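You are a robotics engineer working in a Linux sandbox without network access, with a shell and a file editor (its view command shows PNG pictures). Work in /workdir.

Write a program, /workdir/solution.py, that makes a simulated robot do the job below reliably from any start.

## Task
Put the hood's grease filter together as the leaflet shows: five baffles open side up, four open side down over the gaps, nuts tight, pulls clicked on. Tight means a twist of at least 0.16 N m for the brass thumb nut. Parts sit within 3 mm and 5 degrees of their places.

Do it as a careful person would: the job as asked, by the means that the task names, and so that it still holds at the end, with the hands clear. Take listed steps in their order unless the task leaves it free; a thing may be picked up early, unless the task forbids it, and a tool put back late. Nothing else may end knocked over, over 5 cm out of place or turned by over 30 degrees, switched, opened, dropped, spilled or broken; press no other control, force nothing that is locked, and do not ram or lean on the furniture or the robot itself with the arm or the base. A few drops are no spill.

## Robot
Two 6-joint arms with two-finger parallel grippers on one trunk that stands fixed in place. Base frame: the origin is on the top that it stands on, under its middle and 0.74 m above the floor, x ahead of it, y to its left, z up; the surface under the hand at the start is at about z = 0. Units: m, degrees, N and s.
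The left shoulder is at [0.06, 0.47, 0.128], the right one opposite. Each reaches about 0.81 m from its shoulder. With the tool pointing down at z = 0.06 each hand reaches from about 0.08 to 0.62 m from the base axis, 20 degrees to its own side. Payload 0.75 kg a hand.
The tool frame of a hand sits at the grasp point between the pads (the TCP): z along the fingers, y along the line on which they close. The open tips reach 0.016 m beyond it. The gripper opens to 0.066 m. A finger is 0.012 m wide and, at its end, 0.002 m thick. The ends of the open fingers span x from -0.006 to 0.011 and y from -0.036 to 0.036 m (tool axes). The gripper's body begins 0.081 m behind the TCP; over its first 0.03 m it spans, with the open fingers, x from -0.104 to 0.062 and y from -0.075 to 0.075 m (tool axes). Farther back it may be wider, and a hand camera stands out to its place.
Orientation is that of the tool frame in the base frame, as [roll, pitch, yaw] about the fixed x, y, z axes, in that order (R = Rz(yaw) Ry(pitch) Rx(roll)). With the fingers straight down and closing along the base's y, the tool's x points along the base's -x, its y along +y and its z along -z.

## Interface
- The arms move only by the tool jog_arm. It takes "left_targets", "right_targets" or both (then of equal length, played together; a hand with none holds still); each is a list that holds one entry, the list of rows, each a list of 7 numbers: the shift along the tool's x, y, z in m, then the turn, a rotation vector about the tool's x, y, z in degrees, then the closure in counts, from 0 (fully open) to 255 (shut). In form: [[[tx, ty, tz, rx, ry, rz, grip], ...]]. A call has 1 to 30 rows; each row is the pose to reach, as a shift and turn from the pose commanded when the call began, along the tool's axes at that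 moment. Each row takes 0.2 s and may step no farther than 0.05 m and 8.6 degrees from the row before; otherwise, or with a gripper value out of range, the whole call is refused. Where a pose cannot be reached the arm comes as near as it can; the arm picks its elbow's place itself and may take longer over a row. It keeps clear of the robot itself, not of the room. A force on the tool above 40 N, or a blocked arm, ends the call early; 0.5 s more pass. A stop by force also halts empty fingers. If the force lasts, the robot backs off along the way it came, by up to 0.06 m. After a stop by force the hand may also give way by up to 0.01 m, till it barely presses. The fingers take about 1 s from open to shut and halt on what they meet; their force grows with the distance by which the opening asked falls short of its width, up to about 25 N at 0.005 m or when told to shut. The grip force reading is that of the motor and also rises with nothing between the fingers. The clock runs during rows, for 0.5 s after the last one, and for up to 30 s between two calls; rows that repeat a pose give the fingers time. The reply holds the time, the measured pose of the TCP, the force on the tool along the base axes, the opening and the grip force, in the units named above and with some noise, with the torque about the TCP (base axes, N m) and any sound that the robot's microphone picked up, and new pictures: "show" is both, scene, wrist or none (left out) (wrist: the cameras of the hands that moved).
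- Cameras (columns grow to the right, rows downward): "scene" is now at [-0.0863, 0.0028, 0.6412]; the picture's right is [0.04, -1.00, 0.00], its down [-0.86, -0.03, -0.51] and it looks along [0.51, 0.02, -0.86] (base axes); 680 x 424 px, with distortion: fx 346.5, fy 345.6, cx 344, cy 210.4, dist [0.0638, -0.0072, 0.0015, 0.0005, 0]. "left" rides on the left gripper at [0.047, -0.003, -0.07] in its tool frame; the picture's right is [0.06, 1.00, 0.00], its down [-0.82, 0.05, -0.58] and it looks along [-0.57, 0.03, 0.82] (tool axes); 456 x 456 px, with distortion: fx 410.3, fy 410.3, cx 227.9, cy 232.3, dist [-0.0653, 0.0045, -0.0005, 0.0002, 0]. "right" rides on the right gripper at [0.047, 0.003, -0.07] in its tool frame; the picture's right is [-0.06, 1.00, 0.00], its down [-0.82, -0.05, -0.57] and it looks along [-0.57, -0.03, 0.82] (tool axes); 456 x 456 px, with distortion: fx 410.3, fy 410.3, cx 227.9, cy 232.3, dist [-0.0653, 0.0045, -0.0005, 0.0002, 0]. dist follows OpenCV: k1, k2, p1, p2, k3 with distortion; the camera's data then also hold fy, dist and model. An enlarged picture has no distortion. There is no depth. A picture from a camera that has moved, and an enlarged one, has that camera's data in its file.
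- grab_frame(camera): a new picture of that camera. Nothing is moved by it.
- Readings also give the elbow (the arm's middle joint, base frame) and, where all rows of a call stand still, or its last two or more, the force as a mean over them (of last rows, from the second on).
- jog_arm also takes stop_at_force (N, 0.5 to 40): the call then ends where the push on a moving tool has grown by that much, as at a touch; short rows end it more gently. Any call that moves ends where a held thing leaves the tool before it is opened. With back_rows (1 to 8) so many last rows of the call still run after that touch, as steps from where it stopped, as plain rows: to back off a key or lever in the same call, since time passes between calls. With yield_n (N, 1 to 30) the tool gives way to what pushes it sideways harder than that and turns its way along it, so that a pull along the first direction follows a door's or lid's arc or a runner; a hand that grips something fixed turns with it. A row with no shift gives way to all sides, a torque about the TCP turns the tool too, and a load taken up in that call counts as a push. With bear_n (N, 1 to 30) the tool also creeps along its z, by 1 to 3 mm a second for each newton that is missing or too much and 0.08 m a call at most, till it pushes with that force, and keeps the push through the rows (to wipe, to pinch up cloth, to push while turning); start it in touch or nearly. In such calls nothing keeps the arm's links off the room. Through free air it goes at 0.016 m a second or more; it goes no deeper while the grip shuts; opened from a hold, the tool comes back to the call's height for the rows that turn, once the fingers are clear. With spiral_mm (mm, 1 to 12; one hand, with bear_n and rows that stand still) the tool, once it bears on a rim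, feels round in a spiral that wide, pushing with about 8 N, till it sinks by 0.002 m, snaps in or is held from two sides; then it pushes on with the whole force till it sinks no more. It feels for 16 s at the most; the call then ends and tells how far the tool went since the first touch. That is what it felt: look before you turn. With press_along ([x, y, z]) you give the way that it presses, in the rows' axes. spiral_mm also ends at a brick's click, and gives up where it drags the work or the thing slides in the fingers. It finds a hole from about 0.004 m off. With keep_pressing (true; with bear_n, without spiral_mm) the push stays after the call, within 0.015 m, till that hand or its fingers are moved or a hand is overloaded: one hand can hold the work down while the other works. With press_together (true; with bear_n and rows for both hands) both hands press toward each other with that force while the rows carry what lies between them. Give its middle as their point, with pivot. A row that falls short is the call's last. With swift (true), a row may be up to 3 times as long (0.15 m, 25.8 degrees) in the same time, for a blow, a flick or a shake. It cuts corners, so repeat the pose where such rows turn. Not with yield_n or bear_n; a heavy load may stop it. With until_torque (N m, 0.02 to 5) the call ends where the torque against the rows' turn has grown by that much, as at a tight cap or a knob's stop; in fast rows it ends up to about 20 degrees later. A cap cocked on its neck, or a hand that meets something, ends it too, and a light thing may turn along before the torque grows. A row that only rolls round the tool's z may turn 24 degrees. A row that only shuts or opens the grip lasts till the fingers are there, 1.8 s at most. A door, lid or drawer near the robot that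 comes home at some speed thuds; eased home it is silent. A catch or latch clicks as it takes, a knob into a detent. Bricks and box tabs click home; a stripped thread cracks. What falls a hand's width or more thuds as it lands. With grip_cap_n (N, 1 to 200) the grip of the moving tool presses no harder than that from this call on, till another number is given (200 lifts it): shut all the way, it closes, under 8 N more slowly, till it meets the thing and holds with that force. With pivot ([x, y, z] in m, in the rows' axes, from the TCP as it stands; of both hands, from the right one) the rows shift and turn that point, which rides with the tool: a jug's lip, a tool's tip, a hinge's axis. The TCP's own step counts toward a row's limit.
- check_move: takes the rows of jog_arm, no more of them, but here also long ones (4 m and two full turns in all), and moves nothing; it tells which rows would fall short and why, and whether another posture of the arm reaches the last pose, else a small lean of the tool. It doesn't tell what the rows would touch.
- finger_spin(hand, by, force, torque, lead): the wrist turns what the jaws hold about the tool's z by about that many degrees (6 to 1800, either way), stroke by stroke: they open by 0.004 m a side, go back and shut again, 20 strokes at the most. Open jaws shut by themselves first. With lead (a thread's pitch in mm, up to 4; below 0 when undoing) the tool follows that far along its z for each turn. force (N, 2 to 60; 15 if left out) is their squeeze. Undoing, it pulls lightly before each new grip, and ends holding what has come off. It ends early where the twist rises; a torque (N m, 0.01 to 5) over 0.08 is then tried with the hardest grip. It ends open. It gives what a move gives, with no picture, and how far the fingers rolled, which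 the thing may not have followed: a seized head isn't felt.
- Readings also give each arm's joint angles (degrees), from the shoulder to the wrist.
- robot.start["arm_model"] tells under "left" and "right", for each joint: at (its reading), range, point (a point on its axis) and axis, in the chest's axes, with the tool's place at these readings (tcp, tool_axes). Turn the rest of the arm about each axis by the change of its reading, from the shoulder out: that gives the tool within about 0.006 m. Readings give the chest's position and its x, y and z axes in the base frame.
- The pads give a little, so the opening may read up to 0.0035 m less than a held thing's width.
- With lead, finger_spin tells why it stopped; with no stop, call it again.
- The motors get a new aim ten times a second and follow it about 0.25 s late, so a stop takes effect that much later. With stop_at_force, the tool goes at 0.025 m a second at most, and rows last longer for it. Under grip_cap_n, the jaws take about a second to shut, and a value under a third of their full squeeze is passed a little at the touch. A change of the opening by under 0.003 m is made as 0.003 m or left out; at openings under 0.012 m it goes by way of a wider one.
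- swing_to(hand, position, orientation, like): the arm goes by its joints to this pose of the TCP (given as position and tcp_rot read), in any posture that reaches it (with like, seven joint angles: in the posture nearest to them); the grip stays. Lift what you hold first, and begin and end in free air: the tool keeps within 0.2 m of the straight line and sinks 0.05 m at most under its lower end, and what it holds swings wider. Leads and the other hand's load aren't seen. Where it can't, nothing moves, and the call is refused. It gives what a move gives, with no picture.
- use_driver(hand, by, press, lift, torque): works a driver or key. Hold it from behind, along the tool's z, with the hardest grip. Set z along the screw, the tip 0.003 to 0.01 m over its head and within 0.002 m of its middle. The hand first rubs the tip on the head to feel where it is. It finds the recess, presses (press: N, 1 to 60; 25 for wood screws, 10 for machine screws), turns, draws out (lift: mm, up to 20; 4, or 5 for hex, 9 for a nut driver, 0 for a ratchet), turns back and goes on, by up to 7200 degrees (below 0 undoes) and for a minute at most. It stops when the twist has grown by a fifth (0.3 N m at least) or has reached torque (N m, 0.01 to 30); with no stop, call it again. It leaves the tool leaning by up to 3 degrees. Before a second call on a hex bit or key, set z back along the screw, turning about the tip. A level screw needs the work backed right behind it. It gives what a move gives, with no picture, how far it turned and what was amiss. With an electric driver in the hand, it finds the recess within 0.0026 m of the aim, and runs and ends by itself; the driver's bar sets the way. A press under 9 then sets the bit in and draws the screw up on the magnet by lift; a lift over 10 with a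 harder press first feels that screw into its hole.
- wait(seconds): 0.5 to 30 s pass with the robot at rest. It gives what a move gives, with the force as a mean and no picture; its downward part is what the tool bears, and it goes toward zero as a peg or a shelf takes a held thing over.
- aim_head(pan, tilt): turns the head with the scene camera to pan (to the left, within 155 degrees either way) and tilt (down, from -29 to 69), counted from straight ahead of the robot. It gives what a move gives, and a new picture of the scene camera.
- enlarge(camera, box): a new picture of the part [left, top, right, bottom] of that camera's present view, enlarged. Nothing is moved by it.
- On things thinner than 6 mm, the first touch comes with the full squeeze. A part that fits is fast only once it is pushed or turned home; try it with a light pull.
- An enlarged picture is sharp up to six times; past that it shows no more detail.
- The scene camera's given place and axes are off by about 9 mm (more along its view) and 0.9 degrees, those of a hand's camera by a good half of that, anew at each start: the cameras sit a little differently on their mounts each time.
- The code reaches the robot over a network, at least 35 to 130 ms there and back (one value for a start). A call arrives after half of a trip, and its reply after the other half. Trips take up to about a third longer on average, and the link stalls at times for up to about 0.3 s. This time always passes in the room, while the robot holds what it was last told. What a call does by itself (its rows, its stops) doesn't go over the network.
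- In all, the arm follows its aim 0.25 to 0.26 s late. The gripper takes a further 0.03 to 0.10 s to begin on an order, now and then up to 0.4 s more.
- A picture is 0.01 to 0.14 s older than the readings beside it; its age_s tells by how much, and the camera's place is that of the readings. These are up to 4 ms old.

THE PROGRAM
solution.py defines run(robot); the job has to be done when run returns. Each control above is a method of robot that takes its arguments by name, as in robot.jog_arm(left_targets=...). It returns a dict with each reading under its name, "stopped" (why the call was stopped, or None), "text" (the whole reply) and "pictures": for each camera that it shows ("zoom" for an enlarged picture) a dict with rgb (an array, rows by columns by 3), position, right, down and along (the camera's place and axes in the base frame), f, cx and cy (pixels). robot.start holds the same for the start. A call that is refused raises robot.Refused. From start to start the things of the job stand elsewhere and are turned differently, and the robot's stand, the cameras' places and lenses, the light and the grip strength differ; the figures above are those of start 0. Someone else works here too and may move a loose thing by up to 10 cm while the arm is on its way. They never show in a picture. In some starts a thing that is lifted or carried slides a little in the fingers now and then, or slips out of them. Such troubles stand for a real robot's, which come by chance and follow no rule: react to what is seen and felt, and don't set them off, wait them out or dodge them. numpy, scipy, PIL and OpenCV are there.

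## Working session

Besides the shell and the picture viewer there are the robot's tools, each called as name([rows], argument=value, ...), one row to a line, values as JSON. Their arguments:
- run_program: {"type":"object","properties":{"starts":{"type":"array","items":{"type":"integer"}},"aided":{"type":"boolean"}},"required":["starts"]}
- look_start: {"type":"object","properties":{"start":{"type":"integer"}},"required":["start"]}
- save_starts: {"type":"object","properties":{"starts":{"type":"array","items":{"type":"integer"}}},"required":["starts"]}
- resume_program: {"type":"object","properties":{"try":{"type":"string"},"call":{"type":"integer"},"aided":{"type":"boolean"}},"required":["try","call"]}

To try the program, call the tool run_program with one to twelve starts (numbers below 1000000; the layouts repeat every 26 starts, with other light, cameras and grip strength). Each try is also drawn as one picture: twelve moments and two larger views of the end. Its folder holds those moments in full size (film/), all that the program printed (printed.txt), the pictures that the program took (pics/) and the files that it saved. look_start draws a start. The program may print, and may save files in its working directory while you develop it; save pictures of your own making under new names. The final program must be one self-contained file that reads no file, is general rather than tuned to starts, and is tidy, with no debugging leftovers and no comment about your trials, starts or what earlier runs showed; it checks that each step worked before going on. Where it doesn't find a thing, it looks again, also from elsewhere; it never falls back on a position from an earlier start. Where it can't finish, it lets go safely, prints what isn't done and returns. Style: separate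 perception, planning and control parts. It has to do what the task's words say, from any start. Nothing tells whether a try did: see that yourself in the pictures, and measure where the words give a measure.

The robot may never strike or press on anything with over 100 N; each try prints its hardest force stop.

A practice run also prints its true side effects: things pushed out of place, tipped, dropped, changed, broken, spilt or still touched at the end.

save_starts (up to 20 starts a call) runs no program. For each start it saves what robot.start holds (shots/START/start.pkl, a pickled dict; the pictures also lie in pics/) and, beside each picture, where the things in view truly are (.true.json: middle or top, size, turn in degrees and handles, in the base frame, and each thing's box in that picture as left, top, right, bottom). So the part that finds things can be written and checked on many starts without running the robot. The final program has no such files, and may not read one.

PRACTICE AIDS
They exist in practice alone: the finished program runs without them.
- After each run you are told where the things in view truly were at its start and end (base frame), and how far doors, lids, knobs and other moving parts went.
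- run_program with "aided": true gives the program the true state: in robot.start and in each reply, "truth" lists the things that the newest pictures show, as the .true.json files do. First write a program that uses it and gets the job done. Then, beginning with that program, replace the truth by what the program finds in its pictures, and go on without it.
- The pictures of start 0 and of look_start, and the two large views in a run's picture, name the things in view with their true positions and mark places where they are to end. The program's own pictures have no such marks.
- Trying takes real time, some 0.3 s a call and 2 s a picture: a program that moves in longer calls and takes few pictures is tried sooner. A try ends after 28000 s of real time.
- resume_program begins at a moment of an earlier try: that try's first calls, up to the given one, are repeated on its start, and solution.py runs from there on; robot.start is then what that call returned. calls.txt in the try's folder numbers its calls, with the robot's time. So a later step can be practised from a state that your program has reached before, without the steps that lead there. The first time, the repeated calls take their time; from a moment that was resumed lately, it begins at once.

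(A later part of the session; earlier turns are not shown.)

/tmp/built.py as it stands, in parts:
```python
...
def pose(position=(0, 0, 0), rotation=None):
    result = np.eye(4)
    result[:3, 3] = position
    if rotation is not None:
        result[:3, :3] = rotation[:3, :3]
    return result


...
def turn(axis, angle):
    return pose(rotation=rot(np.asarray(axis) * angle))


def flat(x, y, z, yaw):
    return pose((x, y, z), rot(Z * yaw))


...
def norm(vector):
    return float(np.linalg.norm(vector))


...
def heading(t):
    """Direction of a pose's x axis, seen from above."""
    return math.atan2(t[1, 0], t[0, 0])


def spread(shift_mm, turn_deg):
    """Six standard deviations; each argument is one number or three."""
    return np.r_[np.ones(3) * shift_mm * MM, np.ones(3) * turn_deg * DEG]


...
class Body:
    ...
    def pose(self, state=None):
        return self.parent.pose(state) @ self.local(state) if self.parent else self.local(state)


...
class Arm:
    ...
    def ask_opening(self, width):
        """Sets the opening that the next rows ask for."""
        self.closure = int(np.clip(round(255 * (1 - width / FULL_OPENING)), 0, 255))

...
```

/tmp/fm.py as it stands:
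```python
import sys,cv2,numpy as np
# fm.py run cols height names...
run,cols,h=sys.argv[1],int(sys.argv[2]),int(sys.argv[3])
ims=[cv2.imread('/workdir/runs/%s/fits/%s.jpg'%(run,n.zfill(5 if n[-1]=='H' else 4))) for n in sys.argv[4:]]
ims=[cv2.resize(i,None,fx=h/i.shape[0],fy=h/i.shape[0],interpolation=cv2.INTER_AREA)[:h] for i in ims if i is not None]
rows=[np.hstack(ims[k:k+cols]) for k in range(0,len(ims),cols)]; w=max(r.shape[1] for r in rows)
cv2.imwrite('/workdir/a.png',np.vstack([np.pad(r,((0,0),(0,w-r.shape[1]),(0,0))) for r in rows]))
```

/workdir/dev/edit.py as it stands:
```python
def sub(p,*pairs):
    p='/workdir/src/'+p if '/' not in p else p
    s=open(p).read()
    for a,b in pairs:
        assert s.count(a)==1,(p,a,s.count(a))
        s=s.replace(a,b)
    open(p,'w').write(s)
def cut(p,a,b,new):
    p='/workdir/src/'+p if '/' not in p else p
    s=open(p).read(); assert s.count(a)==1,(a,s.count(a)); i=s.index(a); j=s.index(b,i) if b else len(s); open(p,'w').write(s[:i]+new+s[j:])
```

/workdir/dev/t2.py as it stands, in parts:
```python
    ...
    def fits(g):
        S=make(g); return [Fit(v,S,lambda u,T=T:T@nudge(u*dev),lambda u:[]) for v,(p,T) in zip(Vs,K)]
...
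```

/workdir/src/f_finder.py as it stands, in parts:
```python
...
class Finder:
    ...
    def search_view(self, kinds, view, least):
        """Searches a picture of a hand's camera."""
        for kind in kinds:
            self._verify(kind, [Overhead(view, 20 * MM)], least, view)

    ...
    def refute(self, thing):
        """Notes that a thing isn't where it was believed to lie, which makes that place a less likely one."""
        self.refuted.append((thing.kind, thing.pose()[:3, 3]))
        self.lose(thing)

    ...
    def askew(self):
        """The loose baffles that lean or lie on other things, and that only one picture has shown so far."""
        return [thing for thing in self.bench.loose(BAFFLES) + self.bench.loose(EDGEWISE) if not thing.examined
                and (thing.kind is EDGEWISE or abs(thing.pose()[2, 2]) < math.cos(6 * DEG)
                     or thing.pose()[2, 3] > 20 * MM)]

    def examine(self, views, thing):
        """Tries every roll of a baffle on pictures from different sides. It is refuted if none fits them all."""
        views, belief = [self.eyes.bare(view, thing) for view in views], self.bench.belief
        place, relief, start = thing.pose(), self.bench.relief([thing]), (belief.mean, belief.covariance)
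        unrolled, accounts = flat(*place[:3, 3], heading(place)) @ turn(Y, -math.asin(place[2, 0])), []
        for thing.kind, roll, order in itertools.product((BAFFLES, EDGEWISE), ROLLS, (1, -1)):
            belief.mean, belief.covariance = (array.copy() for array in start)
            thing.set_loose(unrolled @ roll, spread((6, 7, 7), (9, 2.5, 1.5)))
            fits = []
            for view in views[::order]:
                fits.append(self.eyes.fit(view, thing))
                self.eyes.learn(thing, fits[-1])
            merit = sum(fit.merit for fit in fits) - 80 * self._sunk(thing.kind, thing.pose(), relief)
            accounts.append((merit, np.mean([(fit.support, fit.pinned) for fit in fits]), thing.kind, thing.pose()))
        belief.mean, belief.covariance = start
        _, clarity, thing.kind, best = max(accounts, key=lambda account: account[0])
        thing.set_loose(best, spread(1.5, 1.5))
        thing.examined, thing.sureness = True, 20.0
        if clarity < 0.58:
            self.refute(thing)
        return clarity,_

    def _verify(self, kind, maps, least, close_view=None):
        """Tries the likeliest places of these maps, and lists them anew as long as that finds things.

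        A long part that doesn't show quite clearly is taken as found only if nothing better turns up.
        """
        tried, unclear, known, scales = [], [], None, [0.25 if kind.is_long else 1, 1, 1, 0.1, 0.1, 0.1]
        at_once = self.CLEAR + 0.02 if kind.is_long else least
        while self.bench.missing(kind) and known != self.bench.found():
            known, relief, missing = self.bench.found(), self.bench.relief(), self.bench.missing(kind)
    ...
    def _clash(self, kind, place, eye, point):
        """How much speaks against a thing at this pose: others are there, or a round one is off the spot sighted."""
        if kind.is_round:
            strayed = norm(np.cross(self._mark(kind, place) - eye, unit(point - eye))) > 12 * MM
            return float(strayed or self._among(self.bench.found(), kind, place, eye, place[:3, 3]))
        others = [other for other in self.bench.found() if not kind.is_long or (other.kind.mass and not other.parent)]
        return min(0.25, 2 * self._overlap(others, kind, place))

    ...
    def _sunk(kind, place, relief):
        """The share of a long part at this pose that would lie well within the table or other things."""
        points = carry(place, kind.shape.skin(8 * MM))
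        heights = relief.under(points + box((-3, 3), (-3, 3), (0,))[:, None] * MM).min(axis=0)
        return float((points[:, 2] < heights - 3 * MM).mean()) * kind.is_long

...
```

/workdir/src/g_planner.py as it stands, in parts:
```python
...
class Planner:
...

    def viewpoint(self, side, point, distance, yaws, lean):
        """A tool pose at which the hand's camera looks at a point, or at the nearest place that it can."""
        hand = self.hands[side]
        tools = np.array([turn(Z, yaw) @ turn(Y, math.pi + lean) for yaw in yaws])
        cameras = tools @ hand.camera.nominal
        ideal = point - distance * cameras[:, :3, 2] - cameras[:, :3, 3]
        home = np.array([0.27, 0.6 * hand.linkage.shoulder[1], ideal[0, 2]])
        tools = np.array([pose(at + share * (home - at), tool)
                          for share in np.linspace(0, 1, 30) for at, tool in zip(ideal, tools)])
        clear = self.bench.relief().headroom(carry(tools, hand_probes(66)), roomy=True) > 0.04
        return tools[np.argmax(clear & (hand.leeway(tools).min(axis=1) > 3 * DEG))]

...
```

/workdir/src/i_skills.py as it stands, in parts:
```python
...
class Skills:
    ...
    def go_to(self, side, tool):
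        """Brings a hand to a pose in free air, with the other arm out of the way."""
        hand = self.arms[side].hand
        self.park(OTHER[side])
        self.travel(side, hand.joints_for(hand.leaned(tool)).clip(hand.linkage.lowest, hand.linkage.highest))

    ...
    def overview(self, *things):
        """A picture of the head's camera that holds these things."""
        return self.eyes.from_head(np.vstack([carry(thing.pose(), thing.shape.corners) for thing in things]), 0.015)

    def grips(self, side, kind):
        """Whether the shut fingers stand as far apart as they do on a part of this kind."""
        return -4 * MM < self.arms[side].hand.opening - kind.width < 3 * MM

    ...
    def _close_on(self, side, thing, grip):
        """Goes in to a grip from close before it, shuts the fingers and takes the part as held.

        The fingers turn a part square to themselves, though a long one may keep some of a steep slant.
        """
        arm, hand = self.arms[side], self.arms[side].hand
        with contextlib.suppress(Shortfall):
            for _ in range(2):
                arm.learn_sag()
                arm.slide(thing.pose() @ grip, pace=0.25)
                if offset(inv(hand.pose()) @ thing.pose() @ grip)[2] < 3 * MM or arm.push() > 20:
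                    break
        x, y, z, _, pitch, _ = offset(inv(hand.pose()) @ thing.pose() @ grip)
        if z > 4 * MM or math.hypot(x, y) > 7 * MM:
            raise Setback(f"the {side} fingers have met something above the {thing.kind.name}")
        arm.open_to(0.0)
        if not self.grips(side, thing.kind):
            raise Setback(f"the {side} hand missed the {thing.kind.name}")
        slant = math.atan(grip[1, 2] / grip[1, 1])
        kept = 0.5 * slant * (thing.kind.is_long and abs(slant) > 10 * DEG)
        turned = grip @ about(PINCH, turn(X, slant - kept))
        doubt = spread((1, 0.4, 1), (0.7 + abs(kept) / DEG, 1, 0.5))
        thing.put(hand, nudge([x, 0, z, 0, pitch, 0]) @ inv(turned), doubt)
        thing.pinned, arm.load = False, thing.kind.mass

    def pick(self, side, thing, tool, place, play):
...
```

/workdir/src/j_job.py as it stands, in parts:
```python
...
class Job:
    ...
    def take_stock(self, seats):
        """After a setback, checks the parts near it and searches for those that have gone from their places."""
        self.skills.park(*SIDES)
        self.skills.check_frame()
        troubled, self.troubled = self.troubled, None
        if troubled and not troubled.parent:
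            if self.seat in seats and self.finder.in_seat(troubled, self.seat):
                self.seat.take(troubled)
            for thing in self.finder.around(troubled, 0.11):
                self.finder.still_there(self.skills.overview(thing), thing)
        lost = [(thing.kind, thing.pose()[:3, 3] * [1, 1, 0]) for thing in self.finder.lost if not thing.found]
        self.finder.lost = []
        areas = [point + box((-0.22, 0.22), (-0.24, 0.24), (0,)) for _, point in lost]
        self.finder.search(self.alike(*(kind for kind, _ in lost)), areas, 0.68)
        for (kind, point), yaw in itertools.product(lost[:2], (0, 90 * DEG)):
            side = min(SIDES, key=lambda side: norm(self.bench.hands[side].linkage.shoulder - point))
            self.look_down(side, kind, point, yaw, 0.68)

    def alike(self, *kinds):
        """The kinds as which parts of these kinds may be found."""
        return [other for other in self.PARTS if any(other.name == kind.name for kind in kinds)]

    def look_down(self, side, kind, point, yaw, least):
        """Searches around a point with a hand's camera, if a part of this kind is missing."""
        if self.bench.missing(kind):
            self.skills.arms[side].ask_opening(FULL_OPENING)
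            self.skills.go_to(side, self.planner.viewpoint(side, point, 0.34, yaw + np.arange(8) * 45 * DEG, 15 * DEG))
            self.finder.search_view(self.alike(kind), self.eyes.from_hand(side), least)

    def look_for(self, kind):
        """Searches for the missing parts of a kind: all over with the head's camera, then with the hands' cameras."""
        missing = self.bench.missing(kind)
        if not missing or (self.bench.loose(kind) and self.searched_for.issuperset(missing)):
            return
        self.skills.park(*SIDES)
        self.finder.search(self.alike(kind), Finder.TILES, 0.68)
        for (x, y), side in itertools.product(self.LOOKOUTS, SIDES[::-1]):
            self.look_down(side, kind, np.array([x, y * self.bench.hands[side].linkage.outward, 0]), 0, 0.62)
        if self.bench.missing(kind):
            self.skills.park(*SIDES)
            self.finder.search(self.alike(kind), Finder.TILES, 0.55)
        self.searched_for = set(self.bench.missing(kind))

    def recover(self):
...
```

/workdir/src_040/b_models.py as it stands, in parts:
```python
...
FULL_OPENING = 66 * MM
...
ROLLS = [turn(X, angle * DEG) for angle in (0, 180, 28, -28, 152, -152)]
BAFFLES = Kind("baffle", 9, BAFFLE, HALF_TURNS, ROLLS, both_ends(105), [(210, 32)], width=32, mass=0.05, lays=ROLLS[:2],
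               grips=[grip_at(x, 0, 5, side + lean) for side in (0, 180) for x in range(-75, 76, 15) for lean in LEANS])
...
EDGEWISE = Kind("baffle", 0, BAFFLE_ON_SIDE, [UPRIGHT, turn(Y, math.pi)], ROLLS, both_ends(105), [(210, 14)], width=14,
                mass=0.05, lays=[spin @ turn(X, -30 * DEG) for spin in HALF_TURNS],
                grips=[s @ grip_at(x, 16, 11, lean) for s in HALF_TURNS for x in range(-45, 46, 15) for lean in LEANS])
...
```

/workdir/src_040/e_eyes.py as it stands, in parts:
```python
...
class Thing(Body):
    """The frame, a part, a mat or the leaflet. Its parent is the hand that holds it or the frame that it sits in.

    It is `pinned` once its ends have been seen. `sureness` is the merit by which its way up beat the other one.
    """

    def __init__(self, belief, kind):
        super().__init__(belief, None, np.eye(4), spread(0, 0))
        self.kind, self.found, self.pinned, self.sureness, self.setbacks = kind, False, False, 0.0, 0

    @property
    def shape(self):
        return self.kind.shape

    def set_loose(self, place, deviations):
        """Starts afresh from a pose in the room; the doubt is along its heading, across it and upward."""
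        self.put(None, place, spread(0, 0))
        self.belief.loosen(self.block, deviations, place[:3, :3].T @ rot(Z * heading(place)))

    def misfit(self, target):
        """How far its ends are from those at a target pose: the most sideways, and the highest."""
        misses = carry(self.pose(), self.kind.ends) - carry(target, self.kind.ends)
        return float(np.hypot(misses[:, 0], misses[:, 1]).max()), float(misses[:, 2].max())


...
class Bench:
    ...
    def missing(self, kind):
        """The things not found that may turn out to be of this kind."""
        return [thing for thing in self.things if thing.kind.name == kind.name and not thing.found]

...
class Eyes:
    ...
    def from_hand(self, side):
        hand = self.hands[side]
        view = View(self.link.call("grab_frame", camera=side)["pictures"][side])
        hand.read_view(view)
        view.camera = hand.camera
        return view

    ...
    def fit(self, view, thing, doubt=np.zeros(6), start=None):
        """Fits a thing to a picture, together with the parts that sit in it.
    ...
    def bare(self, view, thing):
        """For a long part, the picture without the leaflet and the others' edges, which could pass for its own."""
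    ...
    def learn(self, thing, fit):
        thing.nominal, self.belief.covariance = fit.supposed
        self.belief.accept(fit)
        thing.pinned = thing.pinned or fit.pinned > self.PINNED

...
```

```bash
cd /workdir; cat src/c_fit.py; grep -n "^\[46[0-4] " runs/041*/log.txt | cut -c1-220 | head -30; cat /tmp/w3.py
```

```text
# ======================================================================================
# Perception: fitting shapes to pictures
# ======================================================================================

def edge_field(log_picture):
    """Edge strength between 0 and 1 at each pixel, as a vector at twice the angle of the edge's normal."""
    smooth = cv2.GaussianBlur(log_picture, (0, 0), 0.9)
    gx, gy = (cv2.Sobel(smooth, cv2.CV_32F, dx, 1 - dx, scale=0.125) for dx in (1, 0))
    xx, yy, xy = (cv2.GaussianBlur((a * b).mean(axis=2), (0, 0), 0.9) for a, b in ((gx, gx), (gy, gy), (gx, gy)))
    floor = 4 * float(np.median(xx + yy)) + 0.012 ** 2
    return np.dstack([xx - yy, 2 * xy]) / (xx + yy + floor)[..., None]


def yellowness(log_picture):
    return log_picture[..., 1] - log_picture[..., 2]


def blackness(log_picture):
    return -log_picture.max(axis=2)


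class View:
    """One picture with its lens and the camera pose that the robot reports for it.

    Edges count only where its mask `free` is set.
    """

    def __init__(self, picture):
        self.rgb = np.ascontiguousarray(picture["rgb"])
        self.size = np.array(self.rgb.shape[1::-1])
        self.focal = np.array([picture["f"], picture.get("fy", picture["f"])], float)
        self.centre = np.array([picture["cx"], picture["cy"]], float) - 0.5
        self.lens = np.array(picture.get("dist", np.zeros(5)), float)
        axes = np.c_[picture["right"], picture["down"], picture["along"]]
        self.reported = pose(picture["position"], Rotation.from_matrix(axes).as_matrix())
        self.log = np.log(self.rgb.astype(np.float32) + 20.0)
        self.free, self._maps = np.ones(self.rgb.shape[:2], np.uint8), {}

    def masked(self, free):
        view = copy.copy(self)
        view.free, view._maps = free, {0: self.edge_map(0) * free[..., None]}
        return view

    def project(self, points):
        """Pixels of points given in the camera's axes."""
        xy = points[:, :2] / np.maximum(points[:, 2:], 1e-3)
        if self.lens.any():
            k1, k2, p1, p2, _ = self.lens
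            x, y = np.clip(xy, -2.0, 2.0).T
            r2 = x * x + y * y
            radial = 1 + k1 * r2 + k2 * r2 * r2
            xy = np.c_[x * radial + 2 * p1 * x * y + p2 * (r2 + 2 * x * x),
                       y * radial + 2 * p2 * x * y + p1 * (r2 + 2 * y * y)]
        return xy * self.focal + self.centre

    def contains(self, pixels, border=3):
        return ((pixels >= border) & (pixels <= self.size - 1 - border)).all(axis=1)

    def is_free(self, pixels):
        cells = pixels.round().clip(0, self.size - 1).astype(int)
        return self.free[cells[..., 1], cells[..., 0]] > 0

    def edge_map(self, blur):
        if 0 not in self._maps:
            self._maps[0] = edge_field(self.log)
        if blur not in self._maps:
            self._maps[blur] = cv2.GaussianBlur(self._maps[0], (0, 0), blur)
        return self._maps[blur]

    def edge_profiles(self, pixels, normals, reach):
        """Strength of steps and thin lines across each pixel, at half-pixel offsets along its normal."""
        across = np.arange(-reach - 3, reach + 3.1, 0.5)
        along = np.array([-2.0, -1.0, 0.0, 1.0, 2.0])
        grid = (pixels[:, None, None] + across[None, None, :, None] * normals[:, None, None]
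                + along[None, :, None, None] * (normals[:, ::-1] * [-1, 1])[:, None, None])
        grid = grid.reshape(len(pixels), -1, 2).astype(np.float32)
        values = cv2.remap(self.log, grid, None, cv2.INTER_LINEAR, borderMode=cv2.BORDER_REPLICATE)
        values = values.reshape(len(pixels), len(along), -1, 3).mean(axis=1)
        s = np.arange(-3, 3.1, 0.5) / 0.9
        odd, even = s * np.exp(-s * s / 2), (1 - s * s) * np.exp(-s * s / 2)
        even -= even.mean()
        windows = np.lib.stride_tricks.sliding_window_view(values, len(s), axis=1)
        energy = (windows @ odd) ** 2 + 0.8 * (windows @ even) ** 2
        return across[6:-6], np.sqrt(energy.mean(axis=2)) / odd.clip(0).sum()


class Fit:
    """Lays the edges of a shape on a picture.

    `place` gives the shape's pose in the camera's axes from six unknowns of zero mean and unit deviation, and
    `blockers` gives from them the (shape, pose, margin) of whatever may hide it. `support` is the share of the
    edges that were found, `extent` tells how much of the shape was in sight, and `merit` weighs both for
    comparing fits. `pinned` is the support of the edges that run across the shape's length, if enough of them show.
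    Given a pose to `start` from, it only refines that; given unknowns to search `around`, it stays near those.
    """

    MOST_POINTS, BY_CHANCE, CELL = 500, 0.38, 24

    def __init__(self, view, shape, place, blockers, start=None, around=None):
        self.view, self.shape, self.place, self.blockers = view, shape, place, blockers
        self.unknowns, self.information = np.zeros(6) if around is None else around, np.zeros((6, 6))
        self.support = self.extent = self.pinned = 0.0
        if start is not None:
            back = inv(place(self.unknowns))
            slopes = np.array([offset(back @ place(step)) for step in np.eye(6)])
            self.unknowns = np.linalg.lstsq(slopes.T, offset(back @ start), rcond=None)[0]
        elif self._choose():
            self._search(np.inf if around is None else self.CELL / 2)
        if self._choose():
            for reach in (5, 4, 3, 2, 2, 2):
                self._refine(reach)
            masked = ~view.is_free(self.pixels(self.unknowns))
            self.found[masked], self.weight[masked] = self.BY_CHANCE, 0.2 * self.weight[masked]
            self.extent = float(self.weight.sum())
            self.support = float(self.found @ self.weight / self.extent)
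            across = self.weight * self._crosswise()
            self.pinned = self.found @ across / max(across.sum(), 6) if across.sum() > 4 else 0.0
        self.merit = (self.support - self.BY_CHANCE) * self.extent - 0.7 * float(self.unknowns @ self.unknowns)
        self.fitted = place(self.unknowns)

    def _in_picture(self, in_camera):
        """The edge points that face the camera and lie in its picture, their pixels and their directions there."""
        shape, view = self.shape, self.view
        index = shape.facing(inv(in_camera)[:3, 3])
        points = carry(in_camera, shape.points[index])
        pixels = view.project(points)
        ahead = view.project(points + MM * shape.tangents[index] @ in_camera[:3, :3].T) - pixels
        good = view.contains(pixels) & (points[:, 2] > 0.02)
        good &= np.linalg.norm(ahead, axis=1) > 0.3 * MM * view.focal[0] / np.maximum(points[:, 2], 0.02)
        return index[good], pixels[good], np.arctan2(ahead[good, 1], ahead[good, 0])

    def _unhidden(self, in_camera, index):
        """Which of these edge points are hidden neither by the shape itself nor by anything else."""
        points = self.shape.points[index]
        shown = ~self.shape.hides(inv(in_camera)[:3, 3], points)
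        for other, placed, margin in self.in_the_way:
            to_other = inv(placed)
            shown[shown] = ~other.hides(to_other[:3, 3], carry(to_other @ in_camera, points[shown]), margin)
        return shown

    def _choose(self):
        """Picks the edge points that should be visible, and tells whether there are enough."""
        in_camera, self.in_the_way = self.place(self.unknowns), self.blockers(self.unknowns)
        index, pixels, angles = self._in_picture(in_camera)
        cells = np.c_[pixels // 5, angles % math.pi // 0.8, self.shape.edge[index]]
        index = index[np.unique(cells, axis=0, return_index=True)[1]]
        index = np.random.default_rng(0).permutation(index)[:3 * self.MOST_POINTS]
        self.chosen = index[self._unhidden(in_camera, index)][:self.MOST_POINTS]
        edges = self.shape.edge[self.chosen]
        self.weight = np.bincount(edges, minlength=1)[edges] ** -0.4
        self.extent = float(self.weight.sum())
        return len(self.chosen) >= 6

    def _crosswise(self):
        """Which of the chosen points lie on edges that cross the shape's length in the picture."""
        pixels, normals, _ = self._linearise()
        slide = self.view.project(carry(self.place(self.unknowns), self.shape.points[self.chosen] + MM * X)) - pixels
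        return np.abs((normals * slide).sum(axis=1)) > 0.3 * np.linalg.norm(slide, axis=1)

    def best_slide(self):
        """The fitted pose, slid along the shape's length to where it matches the picture best."""
        weights, scores = np.bincount(self.shape.edge)[self.shape.edge] ** -0.4, []
        for coarse in np.arange(-64, 65, 8) * MM:
            in_camera = self.fitted @ shift(coarse)
            index, _, angles = self._in_picture(in_camera)
            shown = self._unhidden(in_camera, index)
            index, angles = index[shown], angles[shown]
            for fine in np.arange(-4, 4, 0.5) * MM if len(index) else ():
                pixels = self.view.project(carry(in_camera @ shift(fine), self.shape.points[index]))
                field = cv2.remap(self.view.edge_map(1.0), pixels[None].astype(np.float32), None, cv2.INTER_LINEAR)[0]
                strength = -field[:, 0] * np.cos(2 * angles) - field[:, 1] * np.sin(2 * angles)
                score = weights[index] @ ((strength - 0.3) * self.view.contains(pixels) * self.view.is_free(pixels))
                scores.append((score - abs(coarse + fine) / (30 * MM), coarse + fine))
        return self.fitted @ shift(max(scores, default=(0, 0))[1])

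    def blank(self, mask):
        """Clears a mask along all the edges of the fitted shape that show."""
        index, _, _ = self._in_picture(self.fitted)
        index = index[self._unhidden(self.fitted, index)]
        if len(index):
            points, half = self.shape.points[index], self.shape.tangents[index] * self.shape.step / 2
            lines = np.stack([self.view.project(carry(self.fitted, points + s * half)) for s in (1, -1)], axis=1)
            width = 2 + 1.5 * MM * self.view.focal[0] / np.median(carry(self.fitted, points)[:, 2])
            cv2.polylines(mask, (16 * lines).astype(np.int32), False, 0, round(width), shift=4)

    def darkness(self):
        """How cleanly the fitted shape covers a dark spot: 1 if all within is darker than all around, 0 by chance."""
        outside, values = np.ones_like(self.view.free), blackness(self.view.log)
        for _, corners in self.shape.solids:
            pixels = self.view.project(carry(self.fitted, corners)).round().astype(np.int32)
            cv2.fillConvexPoly(outside, cv2.convexHull(pixels), 0)
        distance = cv2.distanceTransform(outside, cv2.DIST_L2, 3) * self.fitted[2, 3] / self.view.focal[0]
        within, around = values[outside == 0], values[(distance > 0.7 * MM) & (distance < 3 * MM)]
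        if not len(within) or not len(around):
            return 0.0
        level = (np.median(within) + np.median(around)) / 2
        return (within > level).mean() + (around < level).mean() - 1

    def widen(self):
        """Searches anew, cell by cell of the picture as far as the doubt reaches, and keeps the best result."""
        if len(self.chosen) >= 6:
            gains, modes = self._gains(self._linearise()[2])
            cells = [step * np.arange(-(3 // step), 3 // step + 1) for step in self.CELL / gains[-2:]]
            others = [Fit(self.view, self.shape, self.place, self.blockers, around=modes[:, -2:] @ cell)
                      for cell in itertools.product(*cells) if norm(cell) < 3]
            vars(self).update(vars(max([self, *others], key=lambda fit: fit.merit)))

    def pixels(self, unknowns, ahead=0.0):
        points = self.shape.points[self.chosen] + ahead * self.shape.tangents[self.chosen]
        return self.view.project(carry(self.place(unknowns), points))

    def _linearise(self):
        """Pixels of the chosen points, their edge normals, and how the pixels move with the unknowns."""
        pixels = self.pixels(self.unknowns)
        along = self.pixels(self.unknowns, 0.1 * MM) - pixels
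        normals = along[:, ::-1] * [-1, 1] / (np.linalg.norm(along, axis=1, keepdims=True) + 1e-12)
        slopes = np.stack([self.pixels(self.unknowns + step) - pixels for step in np.eye(6) * 0.01], axis=2) / 0.01
        return pixels, normals, slopes

    @staticmethod
    def _gains(slopes):
        """By how many pixels the shape moves with each independent change of the unknowns, and those changes."""
        slopes = slopes.reshape(-1, 6)
        gains, modes = np.linalg.eigh(2 * slopes.T @ slopes / len(slopes))
        return np.sqrt(gains.clip(1e-9)), modes

    def _search(self, reach, tries=1200):
        """Coarse to fine random search for the place where most edge points meet edges of their direction."""
        random = np.random.default_rng(1)
        pixels, normals, slopes = self._linearise()
        nx, ny = normals.T
        direction = (np.c_[nx * nx - ny * ny, 2 * nx * ny] * self.weight[:, None] / self.extent).astype(np.float32)
        gains, modes = self._gains(slopes)
        pixels, slopes = np.float32(pixels), np.float32(slopes.reshape(-1, 6))

        def scores(steps, blur):
            grid = (np.float32(steps - self.unknowns) @ slopes.T).reshape(len(steps), -1, 2)
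            grid += pixels
            found = cv2.remap(self.view.edge_map(blur), grid, None, cv2.INTER_LINEAR).reshape(len(steps), -1)
            return found @ direction.ravel() * max(1.0, blur / 2) - 0.004 * (steps ** 2).sum(axis=1)

        steps = np.vstack([np.zeros(6), random.normal(size=(2 * tries, 6))]) * np.minimum(1, reach / gains)
        steps = self.unknowns + steps @ modes.T
        for blur in [b for b in (14, 9, 6, 4, 4, 2.5, 2.5) if b < 0.45 * min(gains.max(), reach)] + [1.5, 1.5, 1.0]:
            best = steps[np.argsort(-scores(steps, blur))[:tries // 20]]
            parents = best[(len(best) * random.random(tries) ** 2).astype(int)]
            scale = np.minimum(0.6, blur / gains) * random.uniform(0.2, 1.1, (tries, 1))
            steps = np.vstack([best, parents + (random.normal(size=parents.shape) * scale) @ modes.T])
        self.unknowns = steps[np.argmax(scores(steps, 1.0))]

    def _refine(self, reach):
        """One robust least-squares step towards the nearest strong edges."""
        pixels, normals, slopes = self._linearise()
        offsets, strength = self.view.edge_profiles(pixels, normals, reach + 1)
        middle = strength[:, 1:-1]
        peak = (middle >= strength[:, :-2]) & (middle > strength[:, 2:])
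        peak &= self.view.is_free(pixels[:, None] + offsets[1:-1, None] * normals[:, None])
        merit = peak * middle / (middle + 0.08) * np.exp(-0.5 * (offsets[1:-1] / (0.7 * reach)) ** 2)
        row, best = np.arange(len(pixels)), merit.argmax(axis=1)
        before, at, after = (strength[row, best + k] for k in range(3))
        misses = offsets[best + 1] + 0.25 * ((before - after) / (before - 2 * at + after - 1e-9)).clip(-1, 1)
        weights = self.weight * peak[row, best] * at ** 2 / (at ** 2 + 0.045 ** 2) * self.view.contains(pixels, 1)
        self.found = weights * (np.abs(misses) < 1.6) / self.weight
        rows, step = np.einsum("ni,nik->nk", normals, slopes), np.zeros(6)
        for _ in range(4):
            robust = weights / (1 + ((misses - rows @ step) / (0.45 * reach)) ** 2) / 1.3 ** 2
            self.information = rows.T @ (rows * robust[:, None])
            step = np.linalg.solve(self.information + np.eye(6), rows.T @ (robust * misses) - self.unknowns)
        self.unknowns = self.unknowns + step
514:[462 854s]   try baffle (279 -143 27.6 yaw -178.9 tilt 23.5)
515:[462 854s]     NO w baffle 0.00/p0.00 ext 0 u 4.6 [ 1.  16.7 18.1 -9.4  3.2 -0.7] of 0.00/-16 0.00/-15 (#1)
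516:[462 854s] SETBACK the baffle isn't where it was
517:[463 856s]   slid r 181 [-0.  -1.4 -0.  -0.2  0.2 -0. ] [-5. -8. -3.]
518:[463 856s] CK real 1547 cpu 324 open [1, 2, 4, 2]
exec(open('/workdir/dev/bench.py').read().split("if __name__")[0])
run='041_start231'; K=cks(run)
C=[(362,EDGEWISE,(279,-142,19.8),1,-10),(362,BAFFLES,(279,-129,34.5),1,4),(393,EDGEWISE,(280,-136,10.3),1,-5),(425,BAFFLES,(283,-140,20.3),-0.8,143),(425,BAFFLES,(283,-154,29.6),1,4),(455,EDGEWISE,(279,-146,23),1,-25),(491,BAFFLES,(426,-254,35.4),89.7,38),(491,BAFFLES,(322,-129,41),1,6),(491,BAFFLES,(293,-59,29.6),3,21),(491,BAFFLES,(279,-130,36),1,8)]
for call,kind,p,yaw,roll in C[int(sys.argv[1])::2]:
    ck=max(k for k in K if k<call); job=setup(run,ck,call)
    job.bench.hands['right'].opening=0.066
    t=job.bench.missing(BAFFLES)[0]; t.kind=kind; t.found=True; t.set_loose(flat(*np.array(p)*MM,yaw*DEG)@turn(X,roll*DEG),spread(0,0))
    h=job.skills.overview(t); v=view_of(job,run,call); t0=time.time()
    r=job.finder.examine([h,v],t); print(call,p,'->','%.2f m%.0f'%r,t.kind is EDGEWISE,P(t.pose()),'%.0fs'%(time.time()-t0),h.call,flush=True)
```

```bash
cd /workdir; ls runs/041*/fits | tail -22 | tr '\n' ' '; grep -n "^\[45[5-9] \|^\[46[0-2] " runs/041*/log.txt | cut -c1-200 | tail -14; python3 /tmp/fm.py 041_start231 1 700 462
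```

```text
0471H.jpg 0472H.jpg 0473H.jpg 0474H.jpg 0475H.jpg 0476H.jpg 0477H.jpg 0478H.jpg 0479H.jpg 0480H.jpg 0481H.jpg 0482H.jpg 0483H.jpg 0484H.jpg 0485H.jpg 0486H.jpg 0487H.jpg 0488H.jpg 0489H.jpg 0491.jpg 0493.jpg 0495.jpg 503:[455 808s]   try baffle (285 -110 33.0 yaw 0.0 tilt 9.2)
504:[455 808s]     NO w baffle 0.84/p0.80 ext 77 u 5.1 [ -4.3 -29.1 -23.7   0.9  -6.6  -2.5] of 0.88/4 0.82/5 0.89/4 0.52/3 0.51/3 0.84/18 0.52/1 0.62/5 0.68/10 0.71/13 (#5)
505:[455 808s]   try baffle (286 -148 16.0 yaw 0.8 tilt 0.0)
506:[455 808s]     ok w baffle 0.90/p0.87 ext 72 u 0.9 [-5.1 -1.1  3.4  0.8 -1.  -0.3] of 0.85/14 0.90/13 0.70/8 0.80/27 0.81/6 0.86/5 0.90/37 0.94/14 0.75/18 0.73/20 0.72/17 (#6)
507:[455 808s] CK real 1490 cpu 322 open [1, 2, 4, 2]
508:[455 808s] PICK upper baffle play 8 [  0. -72.] right (280 -148 20.9 yaw 1.0 tilt 27.2) grip [ 26.   -2.2  28.9   0.  -11.  179.7] 0.4s
509:[458 844s]   try baffle (280 -148 20.9 yaw 1.0 tilt 27.2)
510:[458 844s]     ok w baffle 0.56/p0.00 ext 38 u 1.7 [-0.1 -1.3 -8.3  3.7 -0.1 -0.1] of 0.55/-4 0.30/-5 0.56/5 0.61/6 (#2)
511:[459 846s]   slid r 132 [ 0.1 -1.1  0.1 -0.4 -0.   0. ] [ 0.  0. -1.]
512:[459 846s] CK real 1533 cpu 323 open [1, 2, 4, 2]
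513:[459 846s] PICK upper baffle play 14 [  0. -72.] right (279 -143 27.6 yaw -178.9 tilt 23.5) grip [-20.1   1.5  22.1 -15.6  10.9 178.4] 0.4s
514:[462 854s]   try baffle (279 -143 27.6 yaw -178.9 tilt 23.5)
515:[462 854s]     NO w baffle 0.00/p0.00 ext 0 u 4.6 [ 1.  16.7 18.1 -9.4  3.2 -0.7] of 0.00/-16 0.00/-15 (#1)
516:[462 854s] SETBACK the baffle isn't where it was
```

View /workdir/a.png

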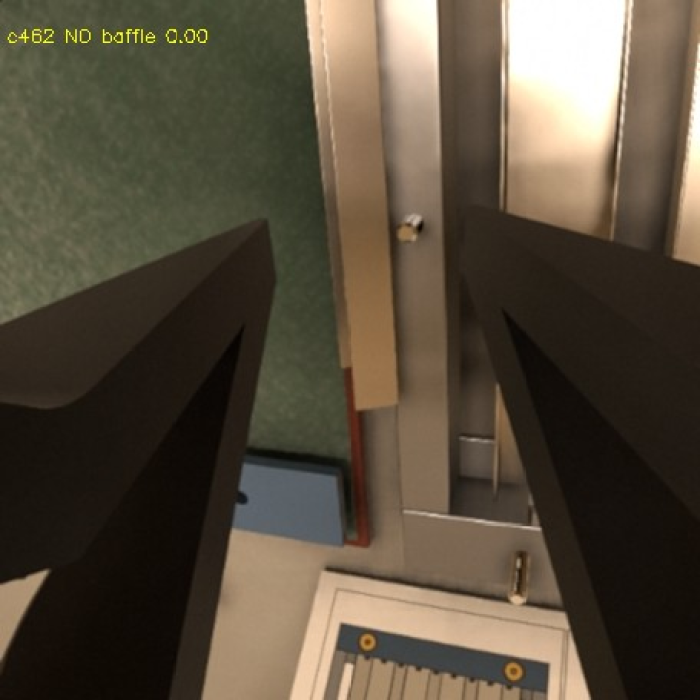

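```bash
cd /workdir/dev; cat build.py; cat devform.py; cat > /tmp/x.py <<'EOF'
from edit import *
sub('e_eyes.py',
('''    It is `pinned` once its ends have been seen. `sureness` is the merit by which its way up beat the other one.
    """
''','''    It is `pinned` once its ends have been seen, and `examined` once it has been seen from two sides.
    `sureness` is the merit by which its way up beat the other one.
    """
'''),
('''        self.kind, self.found, self.pinned, self.sureness, self.setbacks = kind, False, False, 0.0, 0
''','''        self.kind, self.sureness, self.setbacks = kind, 0.0, 0
        self.found = self.pinned = self.examined = False
'''))
cut('f_finder.py','    def examine(self, views, thing):','    def _verify(self, kind, maps','''    def examine(self, views, thing):
        """Tries every roll of a baffle on pictures from different sides. It is refuted if none fits them all."""
        views, belief = [self.eyes.bare(view, thing) for view in views], self.bench.belief
        place, relief, start = thing.pose(), self.bench.relief([thing]), (belief.mean, belief.covariance)
        unrolled, accounts = flat(*place[:3, 3], heading(place)) @ turn(Y, -math.asin(place[2, 0])), []
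        for kind, roll, order in itertools.product((BAFFLES, EDGEWISE), ROLLS, (1, -1)):
            belief.mean, belief.covariance = (array.copy() for array in start)
            thing.kind, fits = kind, []
            thing.set_loose(unrolled @ roll, spread((6, 7, 7), (9, 2.5, 1.5)))
            for view in views[::order]:
                fits.append(self.eyes.fit(view, thing))
                self.eyes.learn(thing, fits[-1])
            merit = sum(fit.merit for fit in fits) - 80 * self._sunk(kind, thing.pose(), relief)
            clarities, weights = zip(*(((fit.support + fit.pinned) / 2, min(fit.extent, 30) + 1) for fit in fits))
            accounts.append((merit, np.average(clarities, weights=weights), kind, thing.pose()))
        belief.mean, belief.covariance = start
        _, clarity, thing.kind, best = max(accounts, key=lambda account: account[0])
        thing.set_loose(best, spread(1.5, 1.5))
        thing.examined, thing.sureness = True, 20.0
        if clarity < 0.58:
            self.refute(thing)

''')
sub('f_finder.py',
('''        if kind.is_round:
            height, turns = (3, (10, 10, 18))''','''        if thing.examined:
            scatter_mm, height, turns = 2, 2, (3, 1, 1)
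        elif kind.is_round:
            height, turns = (3, (10, 10, 18))'''))
sub('i_skills.py',
('''        thing.pinned, arm.load = False, thing.kind.mass
''','''        thing.pinned, thing.examined, arm.load = False, False, thing.kind.mass
'''),
('''    def grips(self, side, kind):''','''    def look_at(self, side, point, distance, yaws, lean):
        """A picture of a hand's camera that looks at a point, the first of these ways that it can."""
        self.arms[side].ask_opening(FULL_OPENING)
        self.go_to(side, self.planner.viewpoint(side, point, distance, yaws, lean))
        return self.eyes.from_hand(side)

    def examine(self, thing):
        """Looks at a long part with the head's camera and, from the side away from that, with a hand's."""
        place = thing.pose()
        head_side = np.sign(np.cross(place[:3, 0], (self.eyes.head.pose() - place)[:3, 3])[2])
        yaws = heading(place) + head_side * np.radians([90, 55, 125, -90, 20, 160, -45, -135])
        view = self.look_at(self.planner.nearest_side(place[:3, 3]), place[:3, 3], 0.3, yaws, 10 * DEG)
        self.finder.examine([self.overview(thing), view], thing)

    def grips(self, side, kind):'''))
sub('g_planner.py',
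('''    def viewpoint(self, side''','''    def nearest_side(self, point):
        return min(SIDES, key=lambda side: norm(self.hands[side].linkage.shoulder - point))

    def viewpoint(self, side'''))
sub('j_job.py',
('''            side = min(SIDES, key=lambda side: norm(self.bench.hands[side].linkage.shoulder - point))
            self.look_down(side, kind, point, yaw, 0.68)
''','''            self.look_down(self.planner.nearest_side(point), kind, point, yaw, 0.68)
        for thing in self.finder.askew():
            self.skills.examine(thing)
'''),
('''            self.skills.arms[side].ask_opening(FULL_OPENING)
            self.skills.go_to(side, self.planner.viewpoint(side, point, 0.34, yaw + np.arange(8) * 45 * DEG, 15 * DEG))
            self.finder.search_view(self.alike(kind), self.eyes.from_hand(side), least)
''','''            view = self.skills.look_at(side, point, 0.34, yaw + np.arange(8) * 45 * DEG, 15 * DEG)
            self.finder.search_view(self.alike(kind), view, least)
'''),
('''        self.searched_for = set(self.bench.missing(kind))
''','''        for thing in self.finder.askew():
            self.skills.examine(thing)
        self.searched_for = set(self.bench.missing(kind))
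'''))
EOF
PYTHONPATH=. python3 /tmp/x.py; grep -n "ROLLS" ../src/*.py; sed -n '/^class Kind/,/^class Seat/p' ../src/b_models.py
```

```text
"""Concatenates src/ into solution.py (or the path given)."""
import glob,sys,ast
text='\n\n\n'.join(open(f).read().strip('\n') for f in sorted(glob.glob('/workdir/src/[a-z]_*.py')))+'\n'
ast.parse(text)
open(sys.argv[1] if len(sys.argv)>1 else '/workdir/solution.py','w').write(text)
print(len(text.split('\n')),'lines;',sum(len(l)>120 for l in text.split('\n')),'over 120')
exec(open('/workdir/dev/load.py').read())
def run(robot): dev_run(robot,stop=lambda job:Dbg.n>=12)
../src/b_models.py:122:ROLLS = [turn(X, angle * DEG) for angle in (0, 180, 28, -28, 152, -152)]
../src/b_models.py:123:BAFFLES = Kind("baffle", 9, BAFFLE, HALF_TURNS, ROLLS, both_ends(105), [(210, 32)], width=32, mass=0.05, lays=ROLLS[:2],
../src/b_models.py:126:EDGEWISE = Kind("baffle", 0, BAFFLE_ON_SIDE, [UPRIGHT, turn(Y, math.pi)], ROLLS, both_ends(105), [(210, 14)], width=14,
../src/f_finder.py:174:        for kind, roll, order in itertools.product((BAFFLES, EDGEWISE), ROLLS, (1, -1)):
class Kind:
    """A sort of thing: its shape, the turns that leave it unchanged, how it can lie, and how it can be held.

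    The first two `rests` are the likely ones; it is put down in one of the `lays`.
    A grip is the tool's pose in the part's axes; the fingers close along the part's y, over `width`.
    `ends` are the points by which a misfit is measured, and `outlines` the rectangles that it shows from above.
    """

    def __init__(self, name, count, shape, symmetries, rests, ends, outlines=(), width=0.0, mass=0.0, grips=(),
                 lays=(np.eye(4),)):
        self.name, self.count, self.shape, self.width, self.mass = name, count, shape, width * MM, mass
        self.symmetries, self.rests, self.grips, self.lays = np.array(symmetries), rests, np.array(grips), lays
        self.ends, self.outlines = np.array(ends) * MM, np.array(outlines) * MM
        self.is_round, self.is_long = not outlines, bool(outlines and mass)

    def resting(self, rest, x, y, level, yaw=0.0):
        """The pose in which it lies in this way on a level surface."""
        return flat(x, y, level - carry(rest, self.shape.corners)[:, 2].min(), yaw) @ rest


def grip_at(x, z, depth, approach_deg):
    """The grip whose fingertips reach `depth` beyond a point of the part (mm), coming from that far off its z."""
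    return (shift(x * MM, 0, z * MM) @ turn(Y, math.pi + approach_deg * DEG)
            @ shift(-FINGER_MIDDLE, 0, depth * MM - FINGER_TIP))


def both_ends(x):
    return [(-x, 0, 0), (x, 0, 0)]


UPRIGHT, INVERTED = np.eye(4), turn(X, math.pi)
SPINS = [turn(Z, k * 15 * DEG) for k in range(24)]
HALF_TURNS = SPINS[::12]
LEANS, ALL_ROUND = range(-30, 31, 10), np.arange(-180, 180, 7.5)

FRAMES = Kind("frame", 1, FRAME, [UPRIGHT], [UPRIGHT], both_ends(121), [(272, 288), (213.4, 252.4)], width=36.5,
              grips=[flat(-117.7 * MM, y * MM, 0, yaw * DEG) @ grip_at(0, 23, 6, lean)
                     for y in (-48, 0, 48) for yaw in (90, -90) for lean in LEANS])
MATS = Kind("mat", 2, MAT, HALF_TURNS, [UPRIGHT], both_ends(150), [(304, 298)])
LEAFLETS = Kind("leaflet", 1, LEAFLET, [UPRIGHT], [UPRIGHT], both_ends(50), [(104, 420)])
ROLLS = [turn(X, angle * DEG) for angle in (0, 180, 28, -28, 152, -152)]
BAFFLES = Kind("baffle", 9, BAFFLE, HALF_TURNS, ROLLS, both_ends(105), [(210, 32)], width=32, mass=0.05, lays=ROLLS[:2],
               grips=[grip_at(x, 0, 5, side + lean) for side in (0, 180) for x in range(-75, 76, 15) for lean in LEANS])
# A baffle that has fallen on its side is taken across its height and put down leaning, so that it settles on its web.
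EDGEWISE = Kind("baffle", 0, BAFFLE_ON_SIDE, [UPRIGHT, turn(Y, math.pi)], ROLLS, both_ends(105), [(210, 14)], width=14,
                mass=0.05, lays=[spin @ turn(X, -30 * DEG) for spin in HALF_TURNS],
                grips=[s @ grip_at(x, 16, 11, lean) for s in HALF_TURNS for x in range(-45, 46, 15) for lean in LEANS])
BARS = Kind("clamp bar", 2, BAR, HALF_TURNS + [s @ INVERTED for s in HALF_TURNS], [UPRIGHT], both_ends(100),
            [(288, 36)], width=36, mass=0.15,
            grips=[grip_at(x, 0, 4.5, lean) for x in (-36, -12, 12, 36) for lean in LEANS])
LEANING, LYING = ([spin @ turn(Y, tilt * DEG) for spin in SPINS[::3]] for tilt in (55, 90))
NUTS = Kind("thumb nut", 4, NUT, SPINS, [UPRIGHT, INVERTED, *LEANING, *LYING], [(0, 0, -6.5)], width=25, mass=0.03,
            grips=[grip_at(0, 0.5, 5, approach) for approach in ALL_ROUND])
PULLS = Kind("pull", 2, PULL, SPINS, [UPRIGHT, INVERTED, *LYING], [(0, 0, -14)], width=24, mass=0.01,
             grips=[grip_at(0, 5, 7, approach) for approach in ALL_ROUND])
KINDS = (FRAMES, LEAFLETS, BARS, MATS, BAFFLES, NUTS, PULLS)


class Seat:
```

```bash
cd /workdir/dev; cat load.py; cat replay.py | head -40; cat stats.py; head -30 ../src/a_geometry.py; cat mock.py | head -30
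```

```text
"""exec this to get the src modules plus debugging helpers (they live in module 'sol', so that states can be pickled)"""
import glob,os,sys,types
sys.path.insert(0,'/workdir/dev')
sol=sys.modules['sol']=types.ModuleType('sol')
for _f in sorted(glob.glob('/workdir/src/[a-z]_*.py'))+['/workdir/dev/helpers.py']: exec(compile(open(_f).read(),_f,'exec'),sol.__dict__)
globals().update({k:v for k,v in sol.__dict__.items() if not k.startswith('__') and k!='run'})
"""offline replay of stored pictures against checkpoints"""
import json,re,os,glob
from pm import pics as _pics
def picture(run,call,_c={}):
    if run not in _c: _c[run]=_pics(run)
    f=_c[run][call]; d=json.load(open(f[:-4]+'.json')); d['rgb']=cv2.imread(f)[...,::-1]
    d['name']=f[:-4].split('_')[-1]
    return d
def view_of(job,run,call):
    d=picture(run,call); v=View(d)
    if d['name'] in SIDES:
        h=job.bench.hands[d['name']]; h._move_to(h.linkage.solve(v.reported@inv(h.camera.nominal))); v.camera=h.camera; v.side=d['name']
    else:
        job.eyes.head.nominal=v.reported; v.camera=job.eyes.head; v.side=None
    return v
def cks(run): return sorted(int(f[-8:-4]) for f in glob.glob('/workdir/runs/%s/ck/*.pkl'%run))
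def loglines(run):
    out=[]
    for l in open('/workdir/runs/%s/log.txt'%run):
        m=re.match(r'\[(\d+) \d+s\] (.*)',l)
        if m: out.append((int(m.group(1)),re.sub(' +',' ',m.group(2).strip())))
    return out
def nums(s): return np.array([float(x) for x in re.findall(r'-?\d+\.?\d*',s)])
import re,glob,sys,numpy as np
np.set_printoptions(suppress=True,precision=1,linewidth=150)
def nums(s): return np.array([float(x) for x in re.findall(r'-?\d+\.?\d*',s)])
rows={}
for f in sorted(glob.glob('/workdir/runs/%s_*/log.txt'%sys.argv[1])):
    side=None; seat=False; n=0; per={}
    for l in open(f):
        if 'MOVE' in l: seat='MOVE seat' in l; side=l.split('MOVE seat ')[1].split()[0] if seat else None; n=0
        if 'PICK' in l or 'open l' in l or 'open r' in l: seat=False
        if seat and 'TRUTH' in l:
            v=nums(l.split('TRUTH')[1]); kind=l.split('TRUTH ')[1].split()[0]
            err,rel,tilt=v[:3],v[8:11],v[-1]
            if kind=='baffle': kind='upper' if tilt>90 else 'lower'
            if rel[2]<70:
                rows.setdefault((kind,side),[]).append(err); per.setdefault(kind,[]).append(err)
    print(f.split('/')[-2],' '.join('%s %s'%(k,np.mean(v,0)) for k,v in per.items()))
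for k,v in sorted(rows.items()): print(k,len(v),'mean',np.mean(v,0),'sd',np.std(v,0),'max',np.abs(v).max(0))
"""Assembles the cooker hood's grease filter with two arms.

Perception fits models of the parts to the pictures, and keeps one belief about the things and the robot's own errors.
Planning chooses the part, the hand, the grip and the path. Control carries out each step and checks its result.
The job goes through the leaflet's steps, and plans anew after every move and every setback.

Lengths are in metres, angles in radians unless a name says otherwise, and a pose is a 4 x 4 matrix.
"""
import collections
import contextlib
import copy
import functools
import itertools
import math

import cv2
import numpy as np
from scipy.optimize import linear_sum_assignment
from scipy.spatial import ConvexHull
from scipy.spatial.transform import Rotation

MM = 0.001
DEG = math.pi / 180
X, Y, Z = np.eye(3)
SIDES = ("left", "right")


# ======================================================================================
# Geometry
# ======================================================================================
"""a crude stand-in for the robot: logic test of the fastening"""
exec(open('/workdir/dev/load.py').read()); exec(open('/workdir/dev/replay.py').read())
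class Fake:
    class Refused(Exception): pass
    def __init__(s,job):
        s.job=job; s.r=dict(job.eyes.link.reply); s.aim={k:a.aim for k,a in job.skills.arms.items()}; s.nut=0.0; s.g=0; s.n=0; s.tw=0; s.pull=False
    def reply(s,side,stopped=None,text=''):
        a=s.job.skills.arms[side]; L=a.hand.linkage; q=L.solve(s.aim[side]); ld=a.load; a.load=0; q=q+a.softness(q)[0]; a.load=ld; T=L.tool(q); s.n+=1
        z=a.hand.links(q)[2][2,3]; f=0
        if s.pull and z<0.074:
            f=(0.074-z)*1000; text='heard: snap' if f>17 else ''; print('  push %.1f'%f)
        s.r.update({side+'_position':T[:3,3].tolist(),side+'_tcp_rot':Rotation.from_matrix(T[:3,:3]).as_euler('xyz',degrees=True).tolist(),side+'_gripper_width':max(0.066*(1-s.g/255),0.0232*(not s.pull)),side+'_ft_torque':(-T[:3,2]*s.tw).tolist(),side+'_force':[0,0,f],'stopped':stopped,'text':text})
        return dict(s.r)
    def swing_to(s,hand,position,orientation,like):
        s.aim[hand]=pose(position,Rotation.from_euler('xyz',orientation,degrees=True).as_matrix()); return s.reply(hand)
    def jog_arm(s,until_torque=None,**k):
        (key,rows),=k.items(); side=key.split('_')[0]; a0=s.aim[side]; prev=np.zeros(7); s.tw=0.03
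        for r in rows[0]:
            r=np.array(r); assert norm(r[:3]-prev[:3])<0.05
            if s.g==255 and not s.pull:
                s.nut+=r[5]-prev[5]; s.tw=0.03+max(0,s.nut-6.03*360)*0.015
            s.g=r[6]; s.aim[side]=a0@nudge(np.r_[r[:3],r[3:6]*DEG]); prev=r
            if until_torque and s.tw>until_torque: s.nut=6.03*360+5; return s.reply(side,'torque')
        return s.reply(side)
job=restore('033_start54',[c for c in cks('033_start54') if c<440][-1]); print([len(s) for s in job.open_seats()])
fake=job.eyes.link.robot=Fake(job); Fastening._look=lambda s,a:None; Skills.inspect=lambda *a:(0,0)
r0=Arm.roll
def roll(s,a,*b,**k):
    r=r0(s,a,*b,**k); print('roll %.0f -> %.0f tw %.2f z %.0f'%(a/DEG,s.goal[5]/DEG,s.twist(),s.hand.pose()[2,3]*1000),r,end='; '); return r
Arm.roll=roll
```

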